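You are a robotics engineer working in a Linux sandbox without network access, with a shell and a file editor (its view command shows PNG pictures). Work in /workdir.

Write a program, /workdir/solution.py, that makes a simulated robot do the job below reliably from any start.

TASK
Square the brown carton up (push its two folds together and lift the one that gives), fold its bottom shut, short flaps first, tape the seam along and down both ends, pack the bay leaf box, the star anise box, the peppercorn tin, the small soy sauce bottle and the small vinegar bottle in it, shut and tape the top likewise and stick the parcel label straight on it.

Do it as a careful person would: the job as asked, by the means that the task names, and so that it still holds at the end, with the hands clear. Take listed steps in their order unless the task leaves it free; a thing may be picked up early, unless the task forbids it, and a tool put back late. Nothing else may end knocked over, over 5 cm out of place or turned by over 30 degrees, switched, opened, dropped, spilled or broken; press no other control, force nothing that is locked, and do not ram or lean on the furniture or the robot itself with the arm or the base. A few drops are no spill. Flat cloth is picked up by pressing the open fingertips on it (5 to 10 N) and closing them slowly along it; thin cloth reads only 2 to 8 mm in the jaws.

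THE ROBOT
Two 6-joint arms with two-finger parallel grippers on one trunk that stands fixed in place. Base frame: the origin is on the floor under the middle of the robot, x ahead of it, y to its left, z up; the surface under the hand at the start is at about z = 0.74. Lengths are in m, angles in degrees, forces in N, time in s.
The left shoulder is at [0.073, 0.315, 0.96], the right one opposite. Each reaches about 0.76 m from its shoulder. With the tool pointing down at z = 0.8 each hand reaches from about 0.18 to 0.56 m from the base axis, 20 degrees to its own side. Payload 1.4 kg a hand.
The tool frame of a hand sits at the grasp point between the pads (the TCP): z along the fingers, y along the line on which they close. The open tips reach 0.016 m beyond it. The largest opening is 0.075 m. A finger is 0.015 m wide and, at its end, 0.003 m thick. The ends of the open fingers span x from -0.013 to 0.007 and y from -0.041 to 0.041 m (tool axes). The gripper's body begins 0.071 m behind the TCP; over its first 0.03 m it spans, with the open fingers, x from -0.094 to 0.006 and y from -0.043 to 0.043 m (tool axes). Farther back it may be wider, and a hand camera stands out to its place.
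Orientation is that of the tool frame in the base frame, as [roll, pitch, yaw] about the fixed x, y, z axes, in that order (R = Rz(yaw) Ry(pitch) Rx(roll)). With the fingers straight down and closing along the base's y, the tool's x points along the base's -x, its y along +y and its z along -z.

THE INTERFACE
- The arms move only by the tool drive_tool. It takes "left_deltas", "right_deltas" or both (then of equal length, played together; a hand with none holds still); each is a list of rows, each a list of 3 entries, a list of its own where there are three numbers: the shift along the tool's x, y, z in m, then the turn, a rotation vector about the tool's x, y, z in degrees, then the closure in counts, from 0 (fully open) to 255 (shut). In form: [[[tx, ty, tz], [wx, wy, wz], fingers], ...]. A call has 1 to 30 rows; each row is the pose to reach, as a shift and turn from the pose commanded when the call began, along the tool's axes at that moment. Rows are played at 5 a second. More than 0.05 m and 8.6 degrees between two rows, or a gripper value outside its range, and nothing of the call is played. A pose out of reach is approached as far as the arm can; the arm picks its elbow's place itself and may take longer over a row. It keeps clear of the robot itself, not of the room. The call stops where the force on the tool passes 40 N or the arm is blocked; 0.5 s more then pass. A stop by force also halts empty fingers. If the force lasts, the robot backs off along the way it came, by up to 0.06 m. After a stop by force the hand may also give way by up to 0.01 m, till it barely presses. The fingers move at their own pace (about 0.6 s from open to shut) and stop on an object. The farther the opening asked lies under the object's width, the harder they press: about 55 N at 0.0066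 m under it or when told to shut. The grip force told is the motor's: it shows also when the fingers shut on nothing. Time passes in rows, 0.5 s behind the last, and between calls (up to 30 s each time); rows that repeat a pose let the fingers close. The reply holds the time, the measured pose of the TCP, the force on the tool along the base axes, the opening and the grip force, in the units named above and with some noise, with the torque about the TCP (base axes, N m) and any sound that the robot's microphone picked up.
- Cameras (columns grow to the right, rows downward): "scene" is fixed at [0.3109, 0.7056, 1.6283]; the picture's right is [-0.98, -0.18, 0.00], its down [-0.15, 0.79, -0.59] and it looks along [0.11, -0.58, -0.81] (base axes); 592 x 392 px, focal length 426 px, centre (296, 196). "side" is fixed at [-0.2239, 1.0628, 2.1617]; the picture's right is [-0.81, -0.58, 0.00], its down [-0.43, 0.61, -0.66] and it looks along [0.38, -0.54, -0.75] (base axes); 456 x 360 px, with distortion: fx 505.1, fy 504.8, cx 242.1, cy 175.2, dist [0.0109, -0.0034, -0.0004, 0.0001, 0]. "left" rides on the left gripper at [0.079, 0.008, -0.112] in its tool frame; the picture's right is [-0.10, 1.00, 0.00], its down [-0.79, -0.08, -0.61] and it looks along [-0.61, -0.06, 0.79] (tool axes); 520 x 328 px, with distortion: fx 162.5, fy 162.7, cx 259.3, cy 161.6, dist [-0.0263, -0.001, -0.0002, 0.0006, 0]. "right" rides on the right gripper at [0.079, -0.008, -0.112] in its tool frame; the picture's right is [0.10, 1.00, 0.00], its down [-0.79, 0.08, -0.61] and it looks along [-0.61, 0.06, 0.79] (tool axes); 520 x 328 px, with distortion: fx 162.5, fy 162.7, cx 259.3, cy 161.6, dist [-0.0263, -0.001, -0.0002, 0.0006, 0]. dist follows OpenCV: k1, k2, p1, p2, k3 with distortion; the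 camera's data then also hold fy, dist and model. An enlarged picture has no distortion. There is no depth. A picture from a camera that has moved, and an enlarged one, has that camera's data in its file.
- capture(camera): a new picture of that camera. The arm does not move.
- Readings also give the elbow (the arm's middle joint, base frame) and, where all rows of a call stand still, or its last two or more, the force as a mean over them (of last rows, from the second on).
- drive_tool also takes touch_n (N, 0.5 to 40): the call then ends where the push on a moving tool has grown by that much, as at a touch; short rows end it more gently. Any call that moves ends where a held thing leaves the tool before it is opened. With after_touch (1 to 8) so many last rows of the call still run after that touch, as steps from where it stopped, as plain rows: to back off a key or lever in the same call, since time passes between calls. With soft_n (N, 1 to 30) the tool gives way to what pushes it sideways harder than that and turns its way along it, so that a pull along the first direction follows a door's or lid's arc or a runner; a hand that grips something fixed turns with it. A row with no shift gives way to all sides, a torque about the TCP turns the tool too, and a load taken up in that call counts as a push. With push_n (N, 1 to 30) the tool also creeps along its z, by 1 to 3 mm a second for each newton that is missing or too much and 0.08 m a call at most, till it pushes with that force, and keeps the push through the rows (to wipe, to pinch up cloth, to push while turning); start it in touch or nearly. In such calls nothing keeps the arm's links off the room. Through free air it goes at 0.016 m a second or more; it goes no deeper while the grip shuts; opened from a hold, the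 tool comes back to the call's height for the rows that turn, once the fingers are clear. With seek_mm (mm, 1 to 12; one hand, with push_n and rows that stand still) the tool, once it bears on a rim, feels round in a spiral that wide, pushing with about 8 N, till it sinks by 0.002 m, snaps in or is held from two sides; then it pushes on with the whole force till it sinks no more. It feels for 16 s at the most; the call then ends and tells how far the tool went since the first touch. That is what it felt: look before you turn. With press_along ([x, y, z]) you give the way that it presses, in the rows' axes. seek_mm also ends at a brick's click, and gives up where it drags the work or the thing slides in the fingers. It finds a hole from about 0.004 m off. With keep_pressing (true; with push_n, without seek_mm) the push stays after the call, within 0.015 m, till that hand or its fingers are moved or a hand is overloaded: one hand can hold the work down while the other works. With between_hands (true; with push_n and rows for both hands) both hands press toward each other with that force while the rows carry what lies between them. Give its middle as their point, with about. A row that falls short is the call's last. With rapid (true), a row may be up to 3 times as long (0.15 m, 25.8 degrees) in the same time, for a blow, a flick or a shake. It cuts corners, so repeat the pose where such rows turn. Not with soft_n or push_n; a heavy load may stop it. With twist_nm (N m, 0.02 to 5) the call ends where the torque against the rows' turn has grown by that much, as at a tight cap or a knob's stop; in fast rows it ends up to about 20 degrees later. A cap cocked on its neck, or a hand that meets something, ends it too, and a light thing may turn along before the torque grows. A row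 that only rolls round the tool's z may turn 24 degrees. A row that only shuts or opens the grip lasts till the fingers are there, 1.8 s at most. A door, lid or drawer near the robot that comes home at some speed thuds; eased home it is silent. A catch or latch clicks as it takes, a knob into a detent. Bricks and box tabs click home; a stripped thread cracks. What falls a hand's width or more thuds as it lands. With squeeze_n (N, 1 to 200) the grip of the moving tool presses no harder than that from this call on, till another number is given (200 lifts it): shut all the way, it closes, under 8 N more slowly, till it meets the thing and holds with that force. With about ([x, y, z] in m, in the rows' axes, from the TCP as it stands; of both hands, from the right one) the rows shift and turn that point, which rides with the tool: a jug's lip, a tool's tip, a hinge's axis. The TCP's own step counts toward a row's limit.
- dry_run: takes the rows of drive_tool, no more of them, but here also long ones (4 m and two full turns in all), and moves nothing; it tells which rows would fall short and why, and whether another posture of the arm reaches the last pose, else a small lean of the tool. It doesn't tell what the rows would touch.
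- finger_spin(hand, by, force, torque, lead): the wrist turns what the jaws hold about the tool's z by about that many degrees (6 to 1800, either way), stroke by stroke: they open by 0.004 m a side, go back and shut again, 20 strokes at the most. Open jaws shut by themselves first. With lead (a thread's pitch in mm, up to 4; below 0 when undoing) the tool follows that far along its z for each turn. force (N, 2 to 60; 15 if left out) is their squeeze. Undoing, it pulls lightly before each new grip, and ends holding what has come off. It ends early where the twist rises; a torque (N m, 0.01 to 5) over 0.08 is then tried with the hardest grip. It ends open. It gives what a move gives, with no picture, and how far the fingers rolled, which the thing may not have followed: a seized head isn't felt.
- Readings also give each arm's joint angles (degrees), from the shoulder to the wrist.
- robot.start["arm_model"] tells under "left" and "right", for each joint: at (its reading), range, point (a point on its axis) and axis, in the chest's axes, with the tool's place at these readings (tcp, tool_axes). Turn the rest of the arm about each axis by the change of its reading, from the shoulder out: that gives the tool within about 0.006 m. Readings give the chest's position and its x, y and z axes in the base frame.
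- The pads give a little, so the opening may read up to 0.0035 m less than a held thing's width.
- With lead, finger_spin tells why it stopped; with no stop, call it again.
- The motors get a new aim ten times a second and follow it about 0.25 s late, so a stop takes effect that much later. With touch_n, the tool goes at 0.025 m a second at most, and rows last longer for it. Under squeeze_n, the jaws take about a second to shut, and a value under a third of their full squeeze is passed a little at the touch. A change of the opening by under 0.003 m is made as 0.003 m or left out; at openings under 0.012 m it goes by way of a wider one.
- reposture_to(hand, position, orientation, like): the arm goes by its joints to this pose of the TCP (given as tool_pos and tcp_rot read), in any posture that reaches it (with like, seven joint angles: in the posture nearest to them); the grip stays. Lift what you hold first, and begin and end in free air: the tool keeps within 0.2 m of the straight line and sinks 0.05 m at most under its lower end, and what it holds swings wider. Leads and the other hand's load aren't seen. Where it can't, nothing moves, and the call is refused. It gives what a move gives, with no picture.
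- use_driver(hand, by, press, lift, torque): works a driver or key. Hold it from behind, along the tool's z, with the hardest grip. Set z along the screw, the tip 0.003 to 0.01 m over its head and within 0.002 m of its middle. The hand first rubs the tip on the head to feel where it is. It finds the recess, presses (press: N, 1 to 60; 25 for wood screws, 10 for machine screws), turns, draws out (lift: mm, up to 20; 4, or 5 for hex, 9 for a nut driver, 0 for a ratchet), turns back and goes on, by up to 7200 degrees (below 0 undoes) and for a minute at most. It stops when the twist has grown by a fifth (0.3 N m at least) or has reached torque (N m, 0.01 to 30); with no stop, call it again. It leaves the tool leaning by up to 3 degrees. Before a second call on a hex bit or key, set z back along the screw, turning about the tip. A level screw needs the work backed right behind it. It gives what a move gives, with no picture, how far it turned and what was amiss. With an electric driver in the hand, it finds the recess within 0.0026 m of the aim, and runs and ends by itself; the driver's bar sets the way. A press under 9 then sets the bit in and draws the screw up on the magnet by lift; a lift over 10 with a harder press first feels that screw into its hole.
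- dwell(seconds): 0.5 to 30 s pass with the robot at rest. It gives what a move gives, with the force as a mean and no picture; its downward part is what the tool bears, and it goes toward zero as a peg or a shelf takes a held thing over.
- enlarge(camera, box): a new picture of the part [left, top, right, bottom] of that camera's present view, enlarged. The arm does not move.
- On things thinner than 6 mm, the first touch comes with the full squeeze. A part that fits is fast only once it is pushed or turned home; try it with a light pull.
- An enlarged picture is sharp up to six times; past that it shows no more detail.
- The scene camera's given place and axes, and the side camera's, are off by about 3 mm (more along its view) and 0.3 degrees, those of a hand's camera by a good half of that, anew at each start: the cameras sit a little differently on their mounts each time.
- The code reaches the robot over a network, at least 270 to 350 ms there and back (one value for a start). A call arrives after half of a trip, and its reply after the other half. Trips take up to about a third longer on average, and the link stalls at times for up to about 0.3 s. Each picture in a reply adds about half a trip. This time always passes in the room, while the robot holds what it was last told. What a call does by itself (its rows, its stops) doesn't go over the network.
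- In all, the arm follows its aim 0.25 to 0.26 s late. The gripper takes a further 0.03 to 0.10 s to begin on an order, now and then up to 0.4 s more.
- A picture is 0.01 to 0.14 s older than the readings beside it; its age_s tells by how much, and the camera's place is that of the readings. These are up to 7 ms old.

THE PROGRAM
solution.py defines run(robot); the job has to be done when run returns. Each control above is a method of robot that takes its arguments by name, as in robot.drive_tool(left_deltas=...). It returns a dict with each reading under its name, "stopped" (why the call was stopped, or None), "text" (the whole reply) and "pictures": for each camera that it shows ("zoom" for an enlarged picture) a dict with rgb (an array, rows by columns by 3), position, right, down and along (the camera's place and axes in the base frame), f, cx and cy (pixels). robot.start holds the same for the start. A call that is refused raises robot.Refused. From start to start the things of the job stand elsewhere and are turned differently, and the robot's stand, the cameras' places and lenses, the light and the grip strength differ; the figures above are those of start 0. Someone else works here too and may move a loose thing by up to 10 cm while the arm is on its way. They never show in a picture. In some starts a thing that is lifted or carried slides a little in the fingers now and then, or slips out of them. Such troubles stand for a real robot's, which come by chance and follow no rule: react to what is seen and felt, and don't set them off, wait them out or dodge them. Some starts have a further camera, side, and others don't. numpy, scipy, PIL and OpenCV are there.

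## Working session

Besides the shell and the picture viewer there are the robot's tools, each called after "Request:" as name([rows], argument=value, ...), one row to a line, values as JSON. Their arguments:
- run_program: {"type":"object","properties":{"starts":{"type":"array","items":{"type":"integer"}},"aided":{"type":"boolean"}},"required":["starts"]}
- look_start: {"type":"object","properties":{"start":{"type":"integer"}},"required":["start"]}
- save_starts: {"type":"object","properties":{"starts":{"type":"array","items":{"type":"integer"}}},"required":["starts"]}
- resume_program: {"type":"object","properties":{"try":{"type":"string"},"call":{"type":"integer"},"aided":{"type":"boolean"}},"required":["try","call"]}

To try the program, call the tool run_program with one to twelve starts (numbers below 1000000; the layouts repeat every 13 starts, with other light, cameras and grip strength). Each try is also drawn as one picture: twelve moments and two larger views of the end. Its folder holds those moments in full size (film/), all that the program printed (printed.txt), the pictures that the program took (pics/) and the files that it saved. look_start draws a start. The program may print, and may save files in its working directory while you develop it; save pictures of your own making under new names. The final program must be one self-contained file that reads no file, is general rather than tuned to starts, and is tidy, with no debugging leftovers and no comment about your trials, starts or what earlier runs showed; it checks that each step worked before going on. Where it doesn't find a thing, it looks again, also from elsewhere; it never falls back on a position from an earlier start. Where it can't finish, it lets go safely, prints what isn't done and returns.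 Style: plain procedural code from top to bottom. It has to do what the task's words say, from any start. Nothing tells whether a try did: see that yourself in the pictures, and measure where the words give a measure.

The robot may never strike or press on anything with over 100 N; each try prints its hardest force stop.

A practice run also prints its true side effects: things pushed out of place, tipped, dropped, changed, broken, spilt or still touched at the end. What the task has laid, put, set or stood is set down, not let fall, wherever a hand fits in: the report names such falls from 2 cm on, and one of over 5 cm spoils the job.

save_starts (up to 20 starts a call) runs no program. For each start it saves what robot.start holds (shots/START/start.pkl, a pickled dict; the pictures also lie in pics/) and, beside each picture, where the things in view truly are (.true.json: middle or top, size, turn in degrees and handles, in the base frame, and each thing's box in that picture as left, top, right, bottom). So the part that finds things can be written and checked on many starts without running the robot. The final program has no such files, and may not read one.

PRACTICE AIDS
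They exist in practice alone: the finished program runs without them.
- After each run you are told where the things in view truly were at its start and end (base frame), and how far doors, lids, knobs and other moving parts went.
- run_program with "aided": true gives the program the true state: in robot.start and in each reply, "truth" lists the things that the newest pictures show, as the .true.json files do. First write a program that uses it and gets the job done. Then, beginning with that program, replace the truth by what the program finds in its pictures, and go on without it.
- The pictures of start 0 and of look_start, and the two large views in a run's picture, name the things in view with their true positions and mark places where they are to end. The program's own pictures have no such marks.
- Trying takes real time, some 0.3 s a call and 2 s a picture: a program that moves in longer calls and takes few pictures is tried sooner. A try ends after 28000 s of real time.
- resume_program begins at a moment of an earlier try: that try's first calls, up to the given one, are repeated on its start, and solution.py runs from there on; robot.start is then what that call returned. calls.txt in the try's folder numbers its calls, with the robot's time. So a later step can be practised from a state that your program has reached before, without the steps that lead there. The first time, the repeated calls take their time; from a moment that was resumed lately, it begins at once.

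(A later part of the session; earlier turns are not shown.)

View /workdir/tmp/m0.jpg

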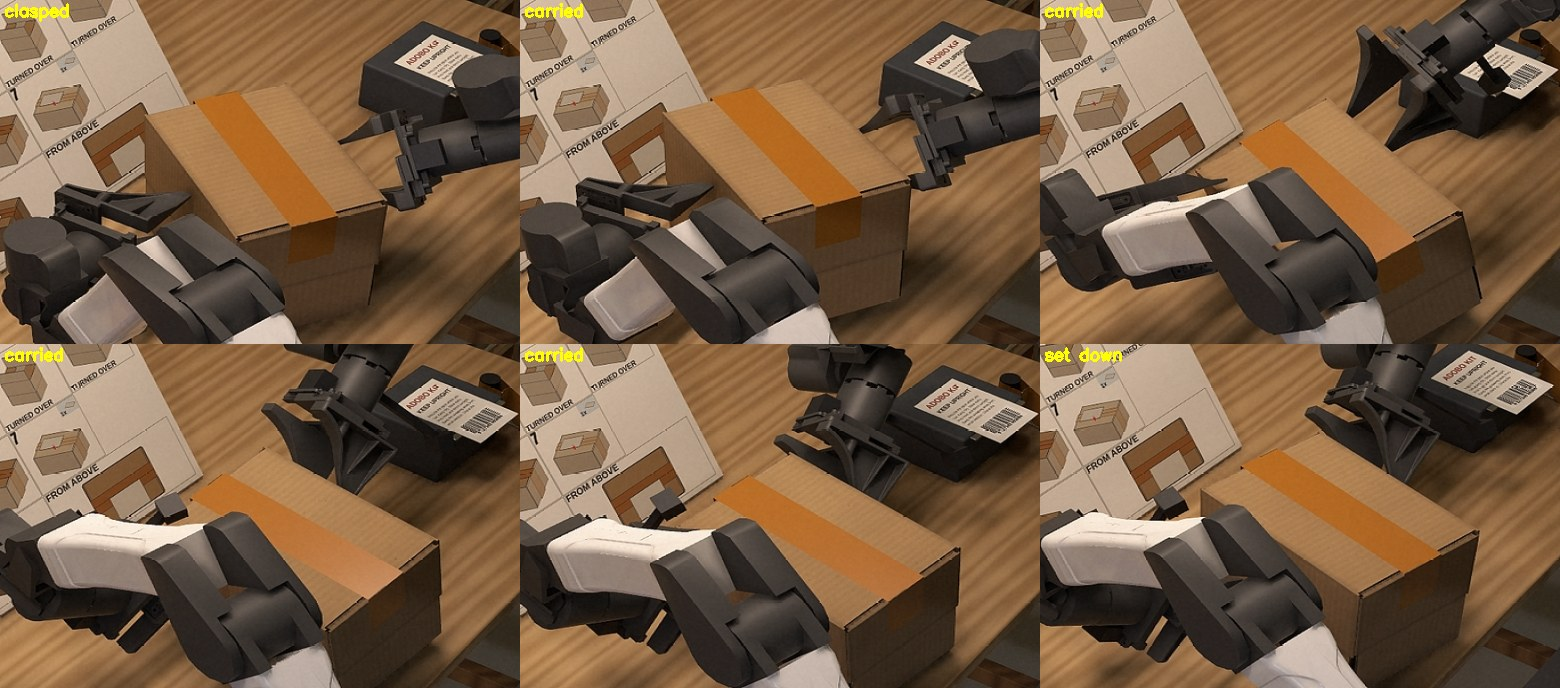

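```bash
cd /workdir; wc -l new/*.py dev/*.py; cat new/a_base.py new/b_arm.py
```

```text
  115 new/a_base.py
  206 new/b_arm.py
  146 new/c_move.py
  220 new/d_see.py
  222 new/e_things.py
   62 new/f_shapes.py
   93 new/g_room.py
   65 new/h_gun.py
  150 new/i_open.py
  151 new/j_flaps.py
  114 new/k_tape.py
   83 new/l_turn.py
   31 new/z_run.py
   87 dev/dev.py
    7 dev/stub.py
 1752 total
"""Squares up a carton, tapes its bottom, packs five goods in it, tapes its top and labels it."""
import itertools
import math

import cv2
import numpy as np
from scipy.spatial.transform import Rotation as Rot

HANDS = ("left", "right")
SIDE = {"left": 1, "right": -1}
OTHER = {"left": "right", "right": "left"}
X, Y, UP = np.eye(3)
NONE = np.zeros(3)
TABLE = 0.74
S = {}


class Trouble(Exception):
    """A step that did not work."""


# ---------------------------------------------------------------- poses

def unit(v):
    v = np.asarray(v, float)
    return v / np.linalg.norm(v, axis=-1, keepdims=True)


def sin(degrees):
    return np.sin(np.radians(degrees))


def cos(degrees):
    return np.cos(np.radians(degrees))


def wrap(degrees, period=360):
    return (degrees + period / 2) % period - period / 2


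def rot(axis, degrees):
    """The turn about a unit axis, for one angle or for many."""
    K = np.array([[0, -axis[2], axis[1]], [axis[2], 0, -axis[0]], [-axis[1], axis[0], 0]])
    a = np.radians(degrees)[..., None, None]
    return np.eye(3) + np.sin(a) * K + (1 - np.cos(a)) * (K @ K)


def pose(p=NONE, R=np.eye(3)):
    p = np.asarray(p, float)
    T = np.zeros(np.broadcast_shapes(p.shape[:-1], R.shape[:-2]) + (4, 4))
    T[..., :3, :3], T[..., :3, 3], T[..., 3, 3] = R, p, 1
    return T


def inv(T):
    return pose(-T[:3, :3].T @ T[:3, 3], T[:3, :3].T)


def apply(T, p):
    return np.asarray(p, float) @ T[:3, :3].T + T[:3, 3]


def moved(T, shift):
    return pose(T[..., :3, 3] + shift, T[..., :3, :3])


def backed(T, distance):
    return T @ pose([0, 0, -distance])


def rotvec(R):
    return np.degrees(Rot.from_matrix(R).as_rotvec())


def nudge(six):
    """The pose of a small shift (m) and turn (radians)."""
    return pose(six[:3], Rot.from_rotvec(six[3:]).as_matrix())


def aim(along, closing):
    """Tool axes for fingers that point along one direction and close along another."""
    z = unit(along)
    y = unit(np.asarray(closing, float) - z * np.dot(closing, z))
    return np.column_stack([np.cross(y, z), y, z])


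def leaning(heading, tilt, roll=0.0):
    """Tool axes for fingers that lean from straight down toward a heading; with no roll they close across it."""
    return rot(UP, heading) @ rot(Y, -tilt) @ np.diag([-1.0, 1, -1]) @ rot(UP, roll)


def placed(x, y, z, yaw):
    return pose([x, y, z], rot(UP, yaw))


def yaw_of(T):
    return math.degrees(math.atan2(T[1, 0], T[0, 0]))


def blend(A, B, s):
    w = Rot.from_matrix(A[:3, :3].T @ B[:3, :3]).as_rotvec()
    return pose(A[:3, 3] + s * (B[:3, 3] - A[:3, 3]), A[:3, :3] @ Rot.from_rotvec(w * s).as_matrix())


def apart(A, B):
    """The distance and the angle between two poses."""
    return np.linalg.norm(B[:3, 3] - A[:3, 3]), np.linalg.norm(rotvec(A[:3, :3].T @ B[:3, :3]))


def line(A, B, step=0.03, turn=7.0):
    distance, angle = apart(A, B)
    n = max(1, math.ceil(distance / step), math.ceil(angle / turn))
    return [blend(A, B, (i + 1) / n) for i in range(n)]


# ---------------------------------------------------------------- the arms and the room they need

JOINTS = [0, 1, 3, 4, 5, 6]
STIFFNESS = np.array([80.0, 80, 80, 10, 10, 10])
TIP = np.array([-0.003, 0.0, 0.016])
WRIST = np.array([-0.044, 0.0, -0.1663])
UPPER, FORE, KNEE, NECK = 0.264, 0.245, 0.06, 0.0741
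READ, ARM = {}, {}


def load_arms(start):
    """READ holds the arms as their motors tell them, ARM as they truly are once they have been measured."""
    chest = pose(start["chest position"], np.array(start["chest axes"], float).T)
    for hand in HANDS:
        model = start["arm_model"][hand]
        low, high = np.array(model["range"], float)[JOINTS].T
        READ[hand] = dict(
            side=SIDE[hand], at=np.array(model["at"], float)[JOINTS], low=low, high=high, off=np.zeros(6), seat=pose(),
            point=apply(chest, np.array(model["point"])[JOINTS]), axis=unit(np.array(model["axis"])[JOINTS]) @ chest[:3, :3].T,
            tool=chest @ pose(model["tcp"], Rot.from_matrix(np.array(model["tool_axes"], float).T).as_matrix()))
        ARM[hand] = dict(READ[hand], mount=pose())


def forward(arm, q):
    """Tool poses, joint points and joint axes for one set of joint angles or for many."""
    turns = np.asarray(q, float) + arm["off"] - arm["at"]
    T, points, axes = arm["seat"] + np.zeros(turns.shape[:-1] + (4, 4)), [], []
    for j, (point, axis) in enumerate(zip(arm["point"], arm["axis"])):
        points.append(T[..., :3, :3] @ point + T[..., :3, 3])
        axes.append(T[..., :3, :3] @ axis)
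        R = rot(axis, turns[..., j])
        T = T @ pose(point - R @ point, R)
    return T @ arm["tool"], np.stack(points, -2), np.stack(axes, -2)


def postures(arm, T):
    """Joint angles, their distance from the joints' ends and balls that fill the links, for many tool poses."""
    T = inv(arm["seat"]) @ T
    R, foot = T[:, :3, :3], np.r_[arm["point"][0, :2], arm["point"][1, 2]]
    wrist = T[:, :3, 3] + R @ WRIST
    h = np.arctan2(wrist[:, 1] - foot[1], wrist[:, 0] - foot[0])
    out, across = np.column_stack([np.cos(h), np.sin(h), 0 * h]), np.column_stack([-np.sin(h), np.cos(h), 0 * h])
    yaw = np.arcsin(np.clip((R[:, :, 2] * across).sum(1), -1, 1))
    pitch = np.arctan2(-R[:, 2, 2], (R[:, :, 2] * out).sum(1))

    def slope(angle):
        return out * np.sin(angle)[:, None] + UP * np.cos(angle)[:, None]

    top, shoulder = slope(pitch), foot + 0.02 * out
    roll = np.arctan2((R[:, :, 1] * top).sum(1), -(R[:, :, 0] * top).sum(1))
    joint4 = wrist - NECK * slope(pitch + math.pi / 2)
    r, z, fore = ((joint4 - shoulder) * out).sum(1), joint4[:, 2] - foot[2], math.hypot(FORE, KNEE)
    bend = np.arccos(np.clip((r ** 2 + z ** 2 - UPPER ** 2 - fore ** 2) / (2 * UPPER * fore), -1, 1))
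    lean = np.arctan2(r, z) - np.arctan2(fore * np.sin(bend), UPPER + fore * np.cos(bend))
    third, side = bend + math.atan2(KNEE, FORE), arm["side"]
    q = np.degrees(np.column_stack([-side * h, lean, third, pitch - lean - third + math.pi / 2, math.pi / 2 + side * yaw, -side * roll])) - arm["off"]
    room = np.minimum(np.minimum(q - arm["low"], arm["high"] - q).min(1), q[:, 2] - 30)
    elbow = shoulder + UPPER * slope(lean)
    knee = elbow + KNEE * slope(lean + third - math.pi / 2)
    links = [wrist + 0.045 * top, wrist + 0.065 * top, joint4 + 0.012 * across, joint4 - 0.012 * across, (joint4 + wrist) / 2 + 0.02 * top, elbow]
    links += [joint4 + s * (knee - joint4) for s in np.linspace(0.15, 1, 6)]
    return q, room, apply(arm["seat"], np.stack(links, 1))


LINK_RADII = np.array([0.036, 0.036, 0.04, 0.04, 0.033, 0.055] + [0.037] * 6)


def inverse(arm, T):
    return postures(arm, T[None])[0][0]


def heading(hand, p):
    d = np.asarray(p, float) - ARM[hand]["point"][0]
    return math.degrees(math.atan2(d[1], d[0]))


def beads(a, b, radius, end_radius=None, n=None):
    """A row of balls (x, y, z, radius) from one point to another."""
    n = n or max(2, math.ceil(np.linalg.norm(np.subtract(b, a)) / max(radius, 0.012)) + 1)
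    return np.column_stack([np.linspace(a, b, n), np.linspace(radius, end_radius or radius, n)])


def hand_balls(opening):
    """Balls that fill the gripper and its camera, in the tool frame."""
    parts = []
    for side in (-1, 1):
        y = side * opening / 2
        parts.append(beads([0.003, y + side * 0.002, 0.014], [-0.005, y + side * 0.013, -0.062], 0.002, 0.012, 7))
        parts.append(beads([-0.009, y + side * 0.002, 0.014], [-0.076, y + side * 0.013, -0.062], 0.002, 0.012, 8))
        parts.append(beads([-0.016, y + side * 0.007, -0.02], [-0.04, y + side * 0.013, -0.062], 0.007, 0.012, 3))
    parts += [beads([x, -0.031, -0.086], [x, 0.031, -0.086], 0.016, n=4) for x in (-0.008, -0.044, -0.080)]
    parts += [beads([-0.044, 0, -0.115], [-0.044, 0, -0.17], 0.033), beads([0.0, 0, -0.125], [0.06, 0, -0.12], 0.008, n=5), [[0.085, 0, -0.119, 0.021]]]
    return np.vstack(parts)


def carried(T, balls):
    return np.column_stack([apply(T, balls[:, :3]), balls[:, 3:]])


def outline(hand, T):
    """A few big balls round a hand and its forearm, for the other hand to keep off."""
    own = np.array([[-0.006, 0, -0.002, 0.018], [-0.02, 0, -0.035, 0.032], [-0.044, 0, -0.08, 0.06], [-0.044, 0, -0.14, 0.038],
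                    [0.03, 0, -0.122, 0.02], [0.085, 0, -0.119, 0.022]])
    return np.vstack([carried(T, own), np.column_stack([postures(ARM[hand], T[None])[2][0], LINK_RADII])])


def block(T, low, high):
    """A box between two corners in frame T, as the inverse of its middle's pose and its half sizes."""
    low, high = np.asarray(low, float), np.asarray(high, float)
    return inv(T @ pose((low + high) / 2)).astype(np.float32), (np.abs(high - low) / 2).astype(np.float32)


TRUNK = [block(pose(), [-0.15, -0.45, 0.86], [0.15, 0.45, 0.9]), block(pose(), [-0.06, -0.05, 0.9], [0.06, 0.05, 1.8])]


def gaps(points, blocks):
    """Distances from points to the nearest block, below zero inside it."""
    flat = points.reshape(-1, 3).T.astype(np.float32)
    least = np.ones(flat.shape[1], np.float32)
    for back, half in blocks:
        d = np.abs(back[:3, :3] @ flat + back[:3, 3:]) - half[:, None]
        least = np.minimum(least, np.sqrt((np.maximum(d, 0) ** 2).sum(0)) + np.minimum(d.max(0), 0))
    return least.reshape(points.shape[:-1])


def ease(hand, T, blocks, balls=(), opening=0.0, load=None, spare=0.02, touch=0.022):
    """How freely an arm takes each of many tool poses: 1 with room to spare, 0 at a joint's end or a touch.

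    The fingertips may come as near as they like, by the measure of touch; load holds balls for what is in the hand."""
    q, room, links = postures(ARM[hand], T)
    score = np.minimum(np.minimum(room / 14, 0.55 + room / 90), 1)
    fit = np.flatnonzero(score > -0.5)
    own = hand_balls(opening)
    radii = own[:, 3] - np.clip(touch - 0.25 * np.hypot(own[:, 0] - TIP[0], own[:, 2] - TIP[2]), 0, 1)
    if load is not None:
        own, radii = np.vstack([own, load]), np.r_[radii, load[:, 3]]
    middles = np.concatenate([T[fit, None, :3, 3] + own[:, :3] @ T[fit, :3, :3].transpose(0, 2, 1), links[fit]], 1)
    clear = (gaps(middles, list(blocks) + TRUNK) - np.r_[radii, LINK_RADII]).min(1)
    for ball in balls:
        clear = np.minimum(clear, (np.linalg.norm(middles - ball[:3], axis=2) - np.r_[own[:, 3], LINK_RADII]).min(1) - ball[3] - 0.005)
    score[fit] = np.minimum(score[fit], clear / spare)
    return score


def attitudes(ahead):
    """Tool axes spread evenly over what a wrist can do when its arm points along a heading."""
    ways = [(0, 0)] + [(h, tilt) for tilt in range(12, 97, 12) for h in np.linspace(-180, 180, round(30 * sin(tilt)), endpoint=False) if -tilt * cos(h) < 25]
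    return np.concatenate([leaning(ahead + h, tilt, h + np.arange(-120.0, 121, 15)) for h, tilt in ways])


def sweep(hand, stops, R, point, wish, opening):
    """Tool poses, with axes out of R, that take a point of the hand through stops (place, blocks, balls) with much room and little turning."""
    offsets = np.einsum("nij,nj->ni", R, point)
    flat = R.reshape(len(R), 9).astype(np.float32)
    turn = np.degrees(np.arccos(np.clip((flat @ flat.T - 1) / 2, -1, 1)))
    step = (turn / 60) ** 2 + turn / 150 + 50 * (turn > 32)
    total, came, scores = 0, [], []
    for i, (place, blocks, balls) in enumerate(stops):
        scores.append(ease(hand, pose(place - offsets, R), blocks, balls, opening, spare=0.035))
        if i:
            came.append((total[:, None] + step).argmin(0))
            total = (total[:, None] + step).min(0)
        total = total + 4 * (1 - scores[-1]) ** 2 + 20 * (scores[-1] < 0) + wish(i)
    picks = [total.argmin()]
    for back in came[::-1]:
        picks.insert(0, back[picks[0]])
    return [pose(stop[0] - offsets[k], R[k]) for stop, k in zip(stops, picks)], min(score[k] for score, k in zip(scores, picks))


def passage(hand, A, B, blocks, balls, opening, load):
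    """Tool poses from A to B along a curve of joint angles that keeps clear of everything, and the least room on the way."""
    arm = ARM[hand]
    qa, qb = inverse(arm, A), inverse(arm, B)

    def curves(bends, n):
        s = np.linspace(0, 1, n)[None, :, None]
        return qa + s * (qb - qa) + sum(np.sin((k + 1) * math.pi * s) * bends[:, None, k] for k in range(3))

    def judge(bends, n=24):
        q = curves(bends, n)
        T = forward(arm, q)[0]
        score = ease(hand, T.reshape(-1, 4, 4), blocks, balls, opening, load, 0.04, 0.0).reshape(len(bends), n)
        P = T[..., :3, 3]
        want = np.minimum(1, np.minimum(*[np.maximum(score[:, [i]], 0) + np.linalg.norm(P - P[:, [i]], axis=2) / 0.07 for i in (0, -1)]))
        lack = np.maximum(want - score, 0)
        steps = np.linalg.norm(np.diff(P, axis=1), axis=2) + np.linalg.norm(np.diff(q, axis=1), axis=2) / 500
        return 3 * (lack ** 2).sum(1) + 3 * lack.max(1) + n * (steps ** 2).sum(1), lack.max(1), score[:, 1:-1].min(1)

    dice, best = np.random.default_rng(0), np.zeros((3, 6))
    cost, lack, room = (v[0] for v in judge(best[None]))
    for turn in range(24):
        if lack < min(0.05 * (turn + 1), 0.45):
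            break
        spread = np.outer([1, 0.4, 0.15], [14, 18, 22, 25, 20, 20]) * 0.75 ** (turn % 8)
        bends = best + spread * dice.normal(size=(48, 3, 6)) * dice.uniform(0.2, 1.3, (48, 1, 1))
        costs, lacks, rooms = judge(bends)
        k = costs.argmin()
        if costs[k] < cost:
            best, cost, lack, room = bends[k], costs[k], lacks[k], rooms[k]
    T = forward(arm, curves(best[None], 200)[0])[0]
    turns = Rot.from_matrix(T[1:, :3, :3] @ T[:-1, :3, :3].transpose(0, 2, 1)).magnitude()
    way = np.r_[0, np.cumsum(np.maximum(np.linalg.norm(np.diff(T[:, :3, 3], axis=0), axis=1) / 0.035, turns / 0.125))]
    s = np.linspace(0, 1, math.ceil(way[-1]) + 3)[1:-1]
    return list(T[np.searchsorted(way, way[-1] * (s - 0.06 * np.sin(2 * math.pi * s)))]) + [B], room
```

```bash
cd /workdir; cat new/c_move.py new/d_see.py
```

```text
# ---------------------------------------------------------------- moving

WIDE = 0.075


def begin(robot):
    load_arms(robot.start)
    S.update(robot=robot, reply=robot.start, things={}, opening=dict.fromkeys(HANDS, WIDE), trim=dict.fromkeys(HANDS, NONE))
    S.update(load=dict.fromkeys(HANDS), weight=dict.fromkeys(HANDS, (0, NONE)))
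    S.update(sent={hand: read_pose(hand) for hand in HANDS}, told={hand: read_pose(hand) for hand in HANDS})


def read_pose(hand):
    reply = S["reply"]
    return pose(reply[hand + "_tool_pos"], Rot.from_euler("xyz", reply[hand + "_tcp_rot"], degrees=True).as_matrix())


def truly(hand, T):
    return forward(ARM[hand], inverse(READ[hand], T))[0]


def as_read(hand, T):
    """The pose to ask for so that the tool, with the weight it bears, truly comes to T; kept within the joints' ends."""
    arm, (weight, middle) = READ[hand], S["weight"][hand]
    q = inverse(ARM[hand], pushing(hand, T, weight * UP, np.cross(T[:3, :3] @ middle, weight * UP)) if weight else T)
    return forward(arm, np.clip(q, np.maximum(arm["low"] + 1.5, [-999, -999, 19, -999, -999, -999]), arm["high"] - 1.5))[0]


def here(hand):
    return truly(hand, read_pose(hand))


def told(hand):
    return S["told"][hand]


def tip_of(hand):
    return apply(here(hand), TIP)


def width(hand):
    return S["reply"][hand + "_grip_width"]


def tip_at(place, R, point=TIP):
    return pose(place - R @ point, R)


def play(paths, **options):
    """Plays lists of tool poses, one list for each hand that moves; a stop on the way is trouble."""
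    fine = {hand: [S["sent"][hand]] for hand in paths}
    for i in range(max(len(path) for path in paths.values())):
        legs = {hand: (fine[hand][-1], as_read(hand, path[min(i, len(path) - 1)])) for hand, path in paths.items()}
        n = max(len(line(A, B, 0.045, 8.0)) for A, B in legs.values())
        for hand, (A, B) in legs.items():
            fine[hand] += [blend(A, B, (k + 1) / n) for k in range(n)]
    for first in range(1, len(fine[hand]), 30):
        rows = {}
        for hand, path in fine.items():
            closure = round(255 * (1 - S["opening"][hand] / WIDE))
            deltas = [inv(path[first - 1]) @ T for T in path[first:first + 30]]
            rows[hand + "_deltas"] = [[D[:3, 3].tolist(), rotvec(D[:3, :3]).tolist(), closure] for D in deltas]
            S["sent"][hand] = path[first:first + 30][-1]
        S["reply"] = S["robot"].drive_tool(**rows, **options)
        after_call(paths)  #dbg
        why = S["reply"]["stopped"] or ("out of reach" if "out of reach" in S["reply"]["text"] else None)
        if why:
            for hand in HANDS if S["reply"]["stopped"] else paths:
                S["sent"][hand], S["told"][hand] = read_pose(hand), here(hand)
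            raise Trouble(f"the arm stopped ({why})")
    S["told"].update({hand: path[-1] for hand, path in paths.items()})


def route(hand, goals, step=0.03, turn=7.0):
    return [T for A, B in zip([told(hand)] + list(goals), goals) for T in line(A, B, step, turn)]


def go(hand, *goals, step=0.03, turn=7.0):
    play({hand: route(hand, goals, step, turn)})


def together(goals, step=0.025, turn=7.0):
    play({hand: route(hand, way, step, turn) for hand, way in goals.items()})


def settle(hand, T, tries=2):
    """Makes up for the joints' friction until the tool rests at T."""
    for _ in range(tries):
        now, C = here(hand), told(hand)
        if np.linalg.norm(apply(T, TIP) - apply(now, TIP)) < 0.002:
            break
        go(hand, moved(C, apply(T, TIP) - apply(now, TIP)))


def jaws(hand, opening, **options):
    S["opening"][hand] = opening
    play({hand: [told(hand)] * 2}, **options)


def wait(seconds):
    S["reply"] = S["robot"].dwell(seconds=seconds)


def way_to(hand, T, blocks, opening=None, other=None):
    """A clear path for a hand, past the other hand where it is or where it is said to be."""
    opening = S["opening"][hand] if opening is None else opening
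    balls = outline(OTHER[hand], here(OTHER[hand]) if other is None else other)
    if S["load"][OTHER[hand]] is not None:
        balls = np.vstack([balls, carried(here(OTHER[hand]), S["load"][OTHER[hand]])])
    path, room = passage(hand, told(hand), T, blocks, balls, max(opening, width(hand)), S["load"][hand])
    if room < 0.2: log("  travel", hand, "room", round(room, 2))  #dbg
    S["opening"][hand], S["trim"][hand] = opening, NONE
    return path


def travel(hand, T, blocks, opening=None):
    play({hand: way_to(hand, T, blocks, opening)})


def pushing(hand, T, force=NONE, moment=NONE):
    """The pose to ask for so that the soft joints hold the tool at T while it gives this force and moment."""
    q = inverse(ARM[hand], T)
    _, points, axes = forward(ARM[hand], q)
    torque = np.cross(axes, T[:3, 3] - points) @ force + axes @ moment
    return forward(ARM[hand], q + np.degrees(torque / STIFFNESS))[0]


def effort(T, force=NONE, moment=NONE, free=NONE, point=TIP):
    """What a hand is to do: be at T and push; along free, the work decides where its point comes to rest."""
    return T, force, moment, free, point


def servo(efforts, step=0.008):
    """One step of pushing, for one hand or both; learns from where they come to rest and returns by how much they miss."""
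    together({hand: [moved(pushing(hand, T, force, moment), S["trim"][hand])] for hand, (T, force, moment, _, _) in efforts.items()}, step, 5.0)
    misses = {}
    for hand, (T, _, _, free, point) in efforts.items():
        misses[hand] = miss = apply(here(hand), point) - apply(T, point)
        S["trim"][hand] = np.clip(S["trim"][hand] - 0.7 * (miss - free * (miss @ free)), -0.035, 0.035)
    return misses


def rest_pose(hand):
    return pose([0.27, SIDE[hand] * 0.33, 1.0], leaning(0, 22))


# ---------------------------------------------------------------- pictures

LENS = np.array([0.079, 0.0, -0.112])


def about(point, six):
    return pose(point) @ nudge(six) @ pose(-point)


def camera_pose(picture):
    """Where the camera truly was: its given pose, put right by what is known of the arm or the stand."""
    camera, given = picture["camera"], picture["given"]
    if camera not in HANDS:
        return S["stands"][camera] @ given
    return truly(camera, picture["read"]) @ ARM[camera]["mount"] @ inv(picture["read"]) @ given


def robot_balls():
    balls = []
    for hand in HANDS:
        T = here(hand)
        q, _, links = postures(ARM[hand], T[None])
        points = forward(ARM[hand], q[0])[1]
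        balls += [carried(T, hand_balls(width(hand))), np.column_stack([links[0], LINK_RADII]), beads(points[0], points[1], 0.06), beads(points[1], points[2], 0.045)]
    return np.vstack(balls)


def develop(camera, given, read, balls):
    """A picture without distortion, with its camera's true pose and, for each pixel, how far one sees before the robot is in the way."""
    rgb, f, cx, cy = np.ascontiguousarray(given["rgb"]), given["f"], given["cx"], given["cy"]
    valid = np.ones(rgb.shape[:2], np.uint8)
    if given.get("dist") is not None:
        lens = np.array([[f, 0, cx], [0, given["fy"], cy], [0, 0, 1]])
        cx, cy, size = cx + 20, cy + 10, (rgb.shape[1] + 40, rgb.shape[0] + 20)
        maps = cv2.initUndistortRectifyMap(lens, np.array(given["dist"], float), None, np.array([[f, 0, cx], [0, f, cy], [0, 0, 1]]), size, cv2.CV_32FC1)
        rgb, valid = cv2.remap(rgb, *maps, cv2.INTER_CUBIC, borderMode=cv2.BORDER_REPLICATE), cv2.remap(valid, *maps, cv2.INTER_NEAREST)
    axes = Rot.from_matrix(np.column_stack([given["right"], given["down"], given["along"]])).as_matrix()
    picture = dict(camera=camera, rgb=rgb, f=f, centre=np.array([cx, cy]), given=pose(given["position"], axes), read=read)
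    picture["T"] = camera_pose(picture)
    h, w = valid.shape
    ways = rays(picture, np.stack(np.meshgrid(np.arange(0, w, 3) + 1, np.arange(0, h, 3) + 1), -1)).astype(np.float32)
    sight = np.full(ways.shape[:2], 9.0, np.float32)
    for ball in balls:
        to = (ball[:3] - picture["T"][:3, 3]).astype(np.float32)
        if to @ to > (ball[3] + 0.03) ** 2:
            along = ways @ to
            hit = (along > 0) & (to @ to - along ** 2 < (ball[3] + 0.004) ** 2)
            sight[hit] = np.minimum(sight[hit], along[hit])
    sight = cv2.erode(sight, np.ones((3, 3), np.uint8)).repeat(3, 0).repeat(3, 1)[:h, :w]
    picture["sight"] = sight * cv2.erode(valid, np.ones((5, 5), np.uint8), borderValue=0)
    return picture


def look(camera, middle=None, radius=0.2):
    """A new picture; a fixed camera is enlarged on a place if one is given."""
    if middle is None or camera in HANDS:
        reply = S["robot"].capture(camera=camera)
        given = reply["pictures"][camera]
    else:
        whole = S["whole"][camera]
        uv, distance = project(whole, middle)
        size = np.array(whole["size"], float)
        half = size / 2 * min(2 * whole["f"] * radius / distance / size[1], 0.99)
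        uv = np.clip(uv - whole["shift"], half, size - half)
        reply = S["robot"].enlarge(camera=camera, box=[round(v) for v in np.r_[uv - half, uv + half]])
        given = reply["pictures"]["zoom"]
    picture = develop(camera, given, read_pose(camera) if camera in HANDS else None, robot_balls())
    after_look(reply, picture)  #dbg
    return picture


def project(picture, points):
    """Pixels and distances of points."""
    d = (np.asarray(points) - picture["T"][:3, 3]) @ picture["T"][:3, :3]
    return picture["centre"] + picture["f"] * d[..., :2] / np.maximum(d[..., 2:], 1e-3), np.linalg.norm(d, axis=-1)


def rays(picture, uv):
    xy = (np.asarray(uv) - picture["centre"]) / picture["f"]
    return unit(np.concatenate([xy, np.ones_like(xy[..., :1])], -1)) @ picture["T"][:3, :3].T


def on_level(picture, uv, z):
    way, eye = rays(picture, uv), picture["T"][:3, 3]
    return eye + way * (z - eye[2]) / np.minimum(way[..., 2:], -1e-3)


def sample(image, uv, how=cv2.INTER_LINEAR):
    """An image's values at pixels; zero outside it."""
    flat = np.clip(uv.reshape(-1, 2), -9, 9999).astype(np.float32)
    padded = np.concatenate([flat, np.zeros((-len(flat) % 256 or 256, 2), np.float32)]).reshape(-1, 256, 2)
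    return cv2.remap(image, padded, None, how).reshape((-1,) + image.shape[2:])[:len(flat)].reshape(uv.shape[:-1] + image.shape[2:])


def in_sight(picture, points):
    uv, distance = project(picture, points)
    return sample(picture["sight"], uv, cv2.INTER_NEAREST) > distance + 0.01


# ---------------------------------------------------------------- measuring the arms

SURVEY = [(14, 20, 89, 62, 118, 101), (-23, 34, 94, 73, 54, 70), (-21, 22, 112, 14, 24, 41), (-23, 49, 73, 75, 22, 6),
          (42, -28, 91, 67, 107, -12), (33, 5, 131, 11, 145, -26), (38, 8, 135, 15, 153, -77), (28, 13, 101, 56, 86, -89)]
VIEWS = [aim([0, 0, -1], X)] + [aim([a, b, -0.3], -UP) for a, b in ((1, 0), (0, 1), (0, -1), (-1, 0))]
ARM_DOUBT = [0.008] * 3 + [0.05] * 3 + [0.005] * 3 + [0.007, 0.02, 0.007] + [0.0025] * 3 + [0.004] * 3
STAND_DOUBT = [0.0035] * 3 + [0.005] * 3


def landmarks(picture):
    """Directions (in the camera's axes) and descriptions of the marks in a picture, found in views that are square to the room."""
    sift = cv2.SIFT_create(contrastThreshold=0.012, edgeThreshold=12)
    grey, free = cv2.cvtColor(picture["rgb"], cv2.COLOR_RGB2GRAY), (picture["sight"] > 5).astype(np.uint8)
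    f = 260 if picture["camera"] in HANDS else 330
    n = int(1.1 * f)
    grid = np.stack([*np.meshgrid(np.arange(-n, n) / f, np.arange(-n, n) / f), np.ones((2 * n, 2 * n))], -1)
    ways, looks = [], []
    for view in VIEWS:
        uv = project(picture, picture["T"][:3, 3] + grid @ view.T)[0]
        mask = cv2.erode(sample(free, uv, cv2.INTER_NEAREST), np.ones((9, 9), np.uint8))
        if mask.mean() < 0.03:
            continue
        image = sample(grey, uv, cv2.INTER_CUBIC)
        found = sorted(sift.detect(image, mask), key=lambda mark: -mark.response)[:500]
        marks = [cv2.KeyPoint(*at, size, 0, 0, octave) for at, size, octave in {(m.pt, m.size, m.octave) for m in found if m.size > 2.2}]
        if marks:
            marks, described = sift.compute(image, marks)
            at = (np.array([mark.pt for mark in marks]) - n) / f
            ways.append(unit(np.column_stack([at, np.ones(len(at))])) @ view.T @ picture["T"][:3, :3])
            looks.append(np.sqrt(described / described.sum(1, keepdims=True)))
    return np.vstack(ways), np.vstack(looks)


def skew(a, b, base):
    """By what angle two lines of sight, from the two ends of a base, miss each other."""
    na, nb = np.cross(base, a), np.cross(base, b)
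    return (na * b).sum(-1) / np.sqrt((na ** 2).sum(-1) + (nb ** 2).sum(-1) + 1e-12)


def same_marks(pictures):
    """Rows of (one picture, another, the direction of a mark in the one, its direction in the other)."""
    marks, rows = [landmarks(picture) for picture in pictures], []
    for i, j in itertools.combinations(range(len(pictures)), 2):
        (a, looks_a), (b, looks_b), A, B = marks[i], marks[j], pictures[i]["T"], pictures[j]["T"]
        base = B[:3, 3] - A[:3, 3]
        if np.linalg.norm(base) > 0.04:
            alike = looks_a @ looks_b.T
            k = alike.argmax(1)
            second = np.where(b[k] @ b.T > 0.9997, 0, alike).max(1)
            good = (alike.argmax(0)[k] == np.arange(len(a))) & (1 - alike.max(1) < 0.56 * (1 - second))
            good &= np.abs(skew(a @ A[:3, :3].T, b[k] @ B[:3, :3].T, base)) < 0.11
            if good.sum() >= 5:
                rows += [(i, j, *a[n], *b[k[n]]) for n in np.flatnonzero(good)]
    return np.array(rows).reshape(-1, 8)


def set_flaws(flaws):
    for hand, own in zip(HANDS, flaws[:36].reshape(2, 3, 6)):
        ARM[hand].update(off=np.degrees(own[0]), seat=about(READ[hand]["point"][0], own[1]), mount=about(LENS, own[2]))
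    for (camera, whole), own in zip(S["whole"].items(), flaws[36:].reshape(-1, 6)):
        S["stands"][camera] = about(whole["given"][:3, 3], own)


def tip_height(T):
    return apply(T, [[-0.013, 0, 0.016], [0.007, 0, 0.016]])[:, 2].min()


def solve_flaws(pictures, rows, touches=()):
    """Finds the joints' offsets and the seats of arms and cameras under which all the pictures agree; returns how many marks bear them out.

    Touches are (hand, pose as read, height of what the fingertips rested on)."""
    first, second = rows[:, :2].astype(int).T
    doubt = np.array(ARM_DOUBT * 2 + STAND_DOUBT * len(S["whole"]))

    def misses(flaws):
        set_flaws(flaws)
        T = np.array([camera_pose(picture) for picture in pictures])
        A, B = T[first], T[second]
        return np.r_[skew(np.einsum("nij,nj->ni", A[:, :3, :3], rows[:, 2:5]), np.einsum("nij,nj->ni", B[:, :3, :3], rows[:, 5:]), B[:, :3, 3] - A[:, :3, 3]),
                     [tip_height(truly(hand, read)) - height for hand, read, height in touches]]

    flaws, pair = np.zeros(len(doubt)), first * len(pictures) + second
    for scale in (0.06, 0.04, 0.02, 0.012, 0.008, 0.005, 0.004, 0.004, 0.004):
        miss = misses(flaws)
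        slopes = np.column_stack([(misses(flaws + step) - miss) / 1e-5 for step in 1e-5 * np.eye(len(flaws))])
        weight = 1 / (1 + (miss[:len(rows)] / scale) ** 2) ** 2
        weight = np.r_[weight / scale ** 2 / (1 + np.bincount(pair, weight)[pair] / 15), [0.001 ** -2] * len(touches)]
        flaws = flaws - np.linalg.solve(slopes.T @ (slopes * weight[:, None]) + np.diag(doubt ** -2), slopes.T @ (weight * miss) + flaws / doubt ** 2)
    good = np.abs(misses(flaws)) < 0.006
    for picture in pictures:
        picture["T"] = camera_pose(picture)
    log("flaws", len(rows), good.sum(), np.degrees(flaws[:6]).round(1), np.degrees(flaws[18:24]).round(1), (misses(flaws)[len(rows):] * 1000).round(1))  #dbg
    return good.sum()


def open_cameras():
    S.update(stands={}, whole={})
    for camera, given in S["robot"].start["pictures"].items():
        if camera not in HANDS:
            S["stands"][camera] = pose()
            whole = develop(camera, given, None, robot_balls())
            S["whole"][camera] = dict(whole, size=given["rgb"].shape[1::-1], shift=whole["centre"] - [given["cx"], given["cy"]])


def measure_arms():
    """Looks round with both hands, high over the table, and learns where the arms truly are; returns the pictures and their marks."""
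    high = [block(pose(), [0.2, -1, 0.6], [1.2, 1, 0.85]), block(pose(), [0.58, -0.35, 0.6], [1.2, 0.45, 1.06])]
    for hand in ("right", "left"):
        travel(hand, rest_pose(hand), high)
    pictures = list(S["whole"].values())
    for shift in (0, 7):
        for q in SURVEY:
            ends = {hand: forward(ARM[hand], np.add(q, [shift, -shift, 0, 0, 0, shift]))[0] for hand in HANDS}
            play({hand: way_to(hand, ends[hand], high + [block(pose(), [-0.3, 0, 0.6], [1, -SIDE[hand], 1.6])]) for hand in HANDS})
            pictures += [look(hand) for hand in HANDS]
        rows = same_marks(pictures)
        if solve_flaws(pictures, rows) > 500:
            return pictures, rows
    raise Trouble("the pictures do not show where the arms are")
```

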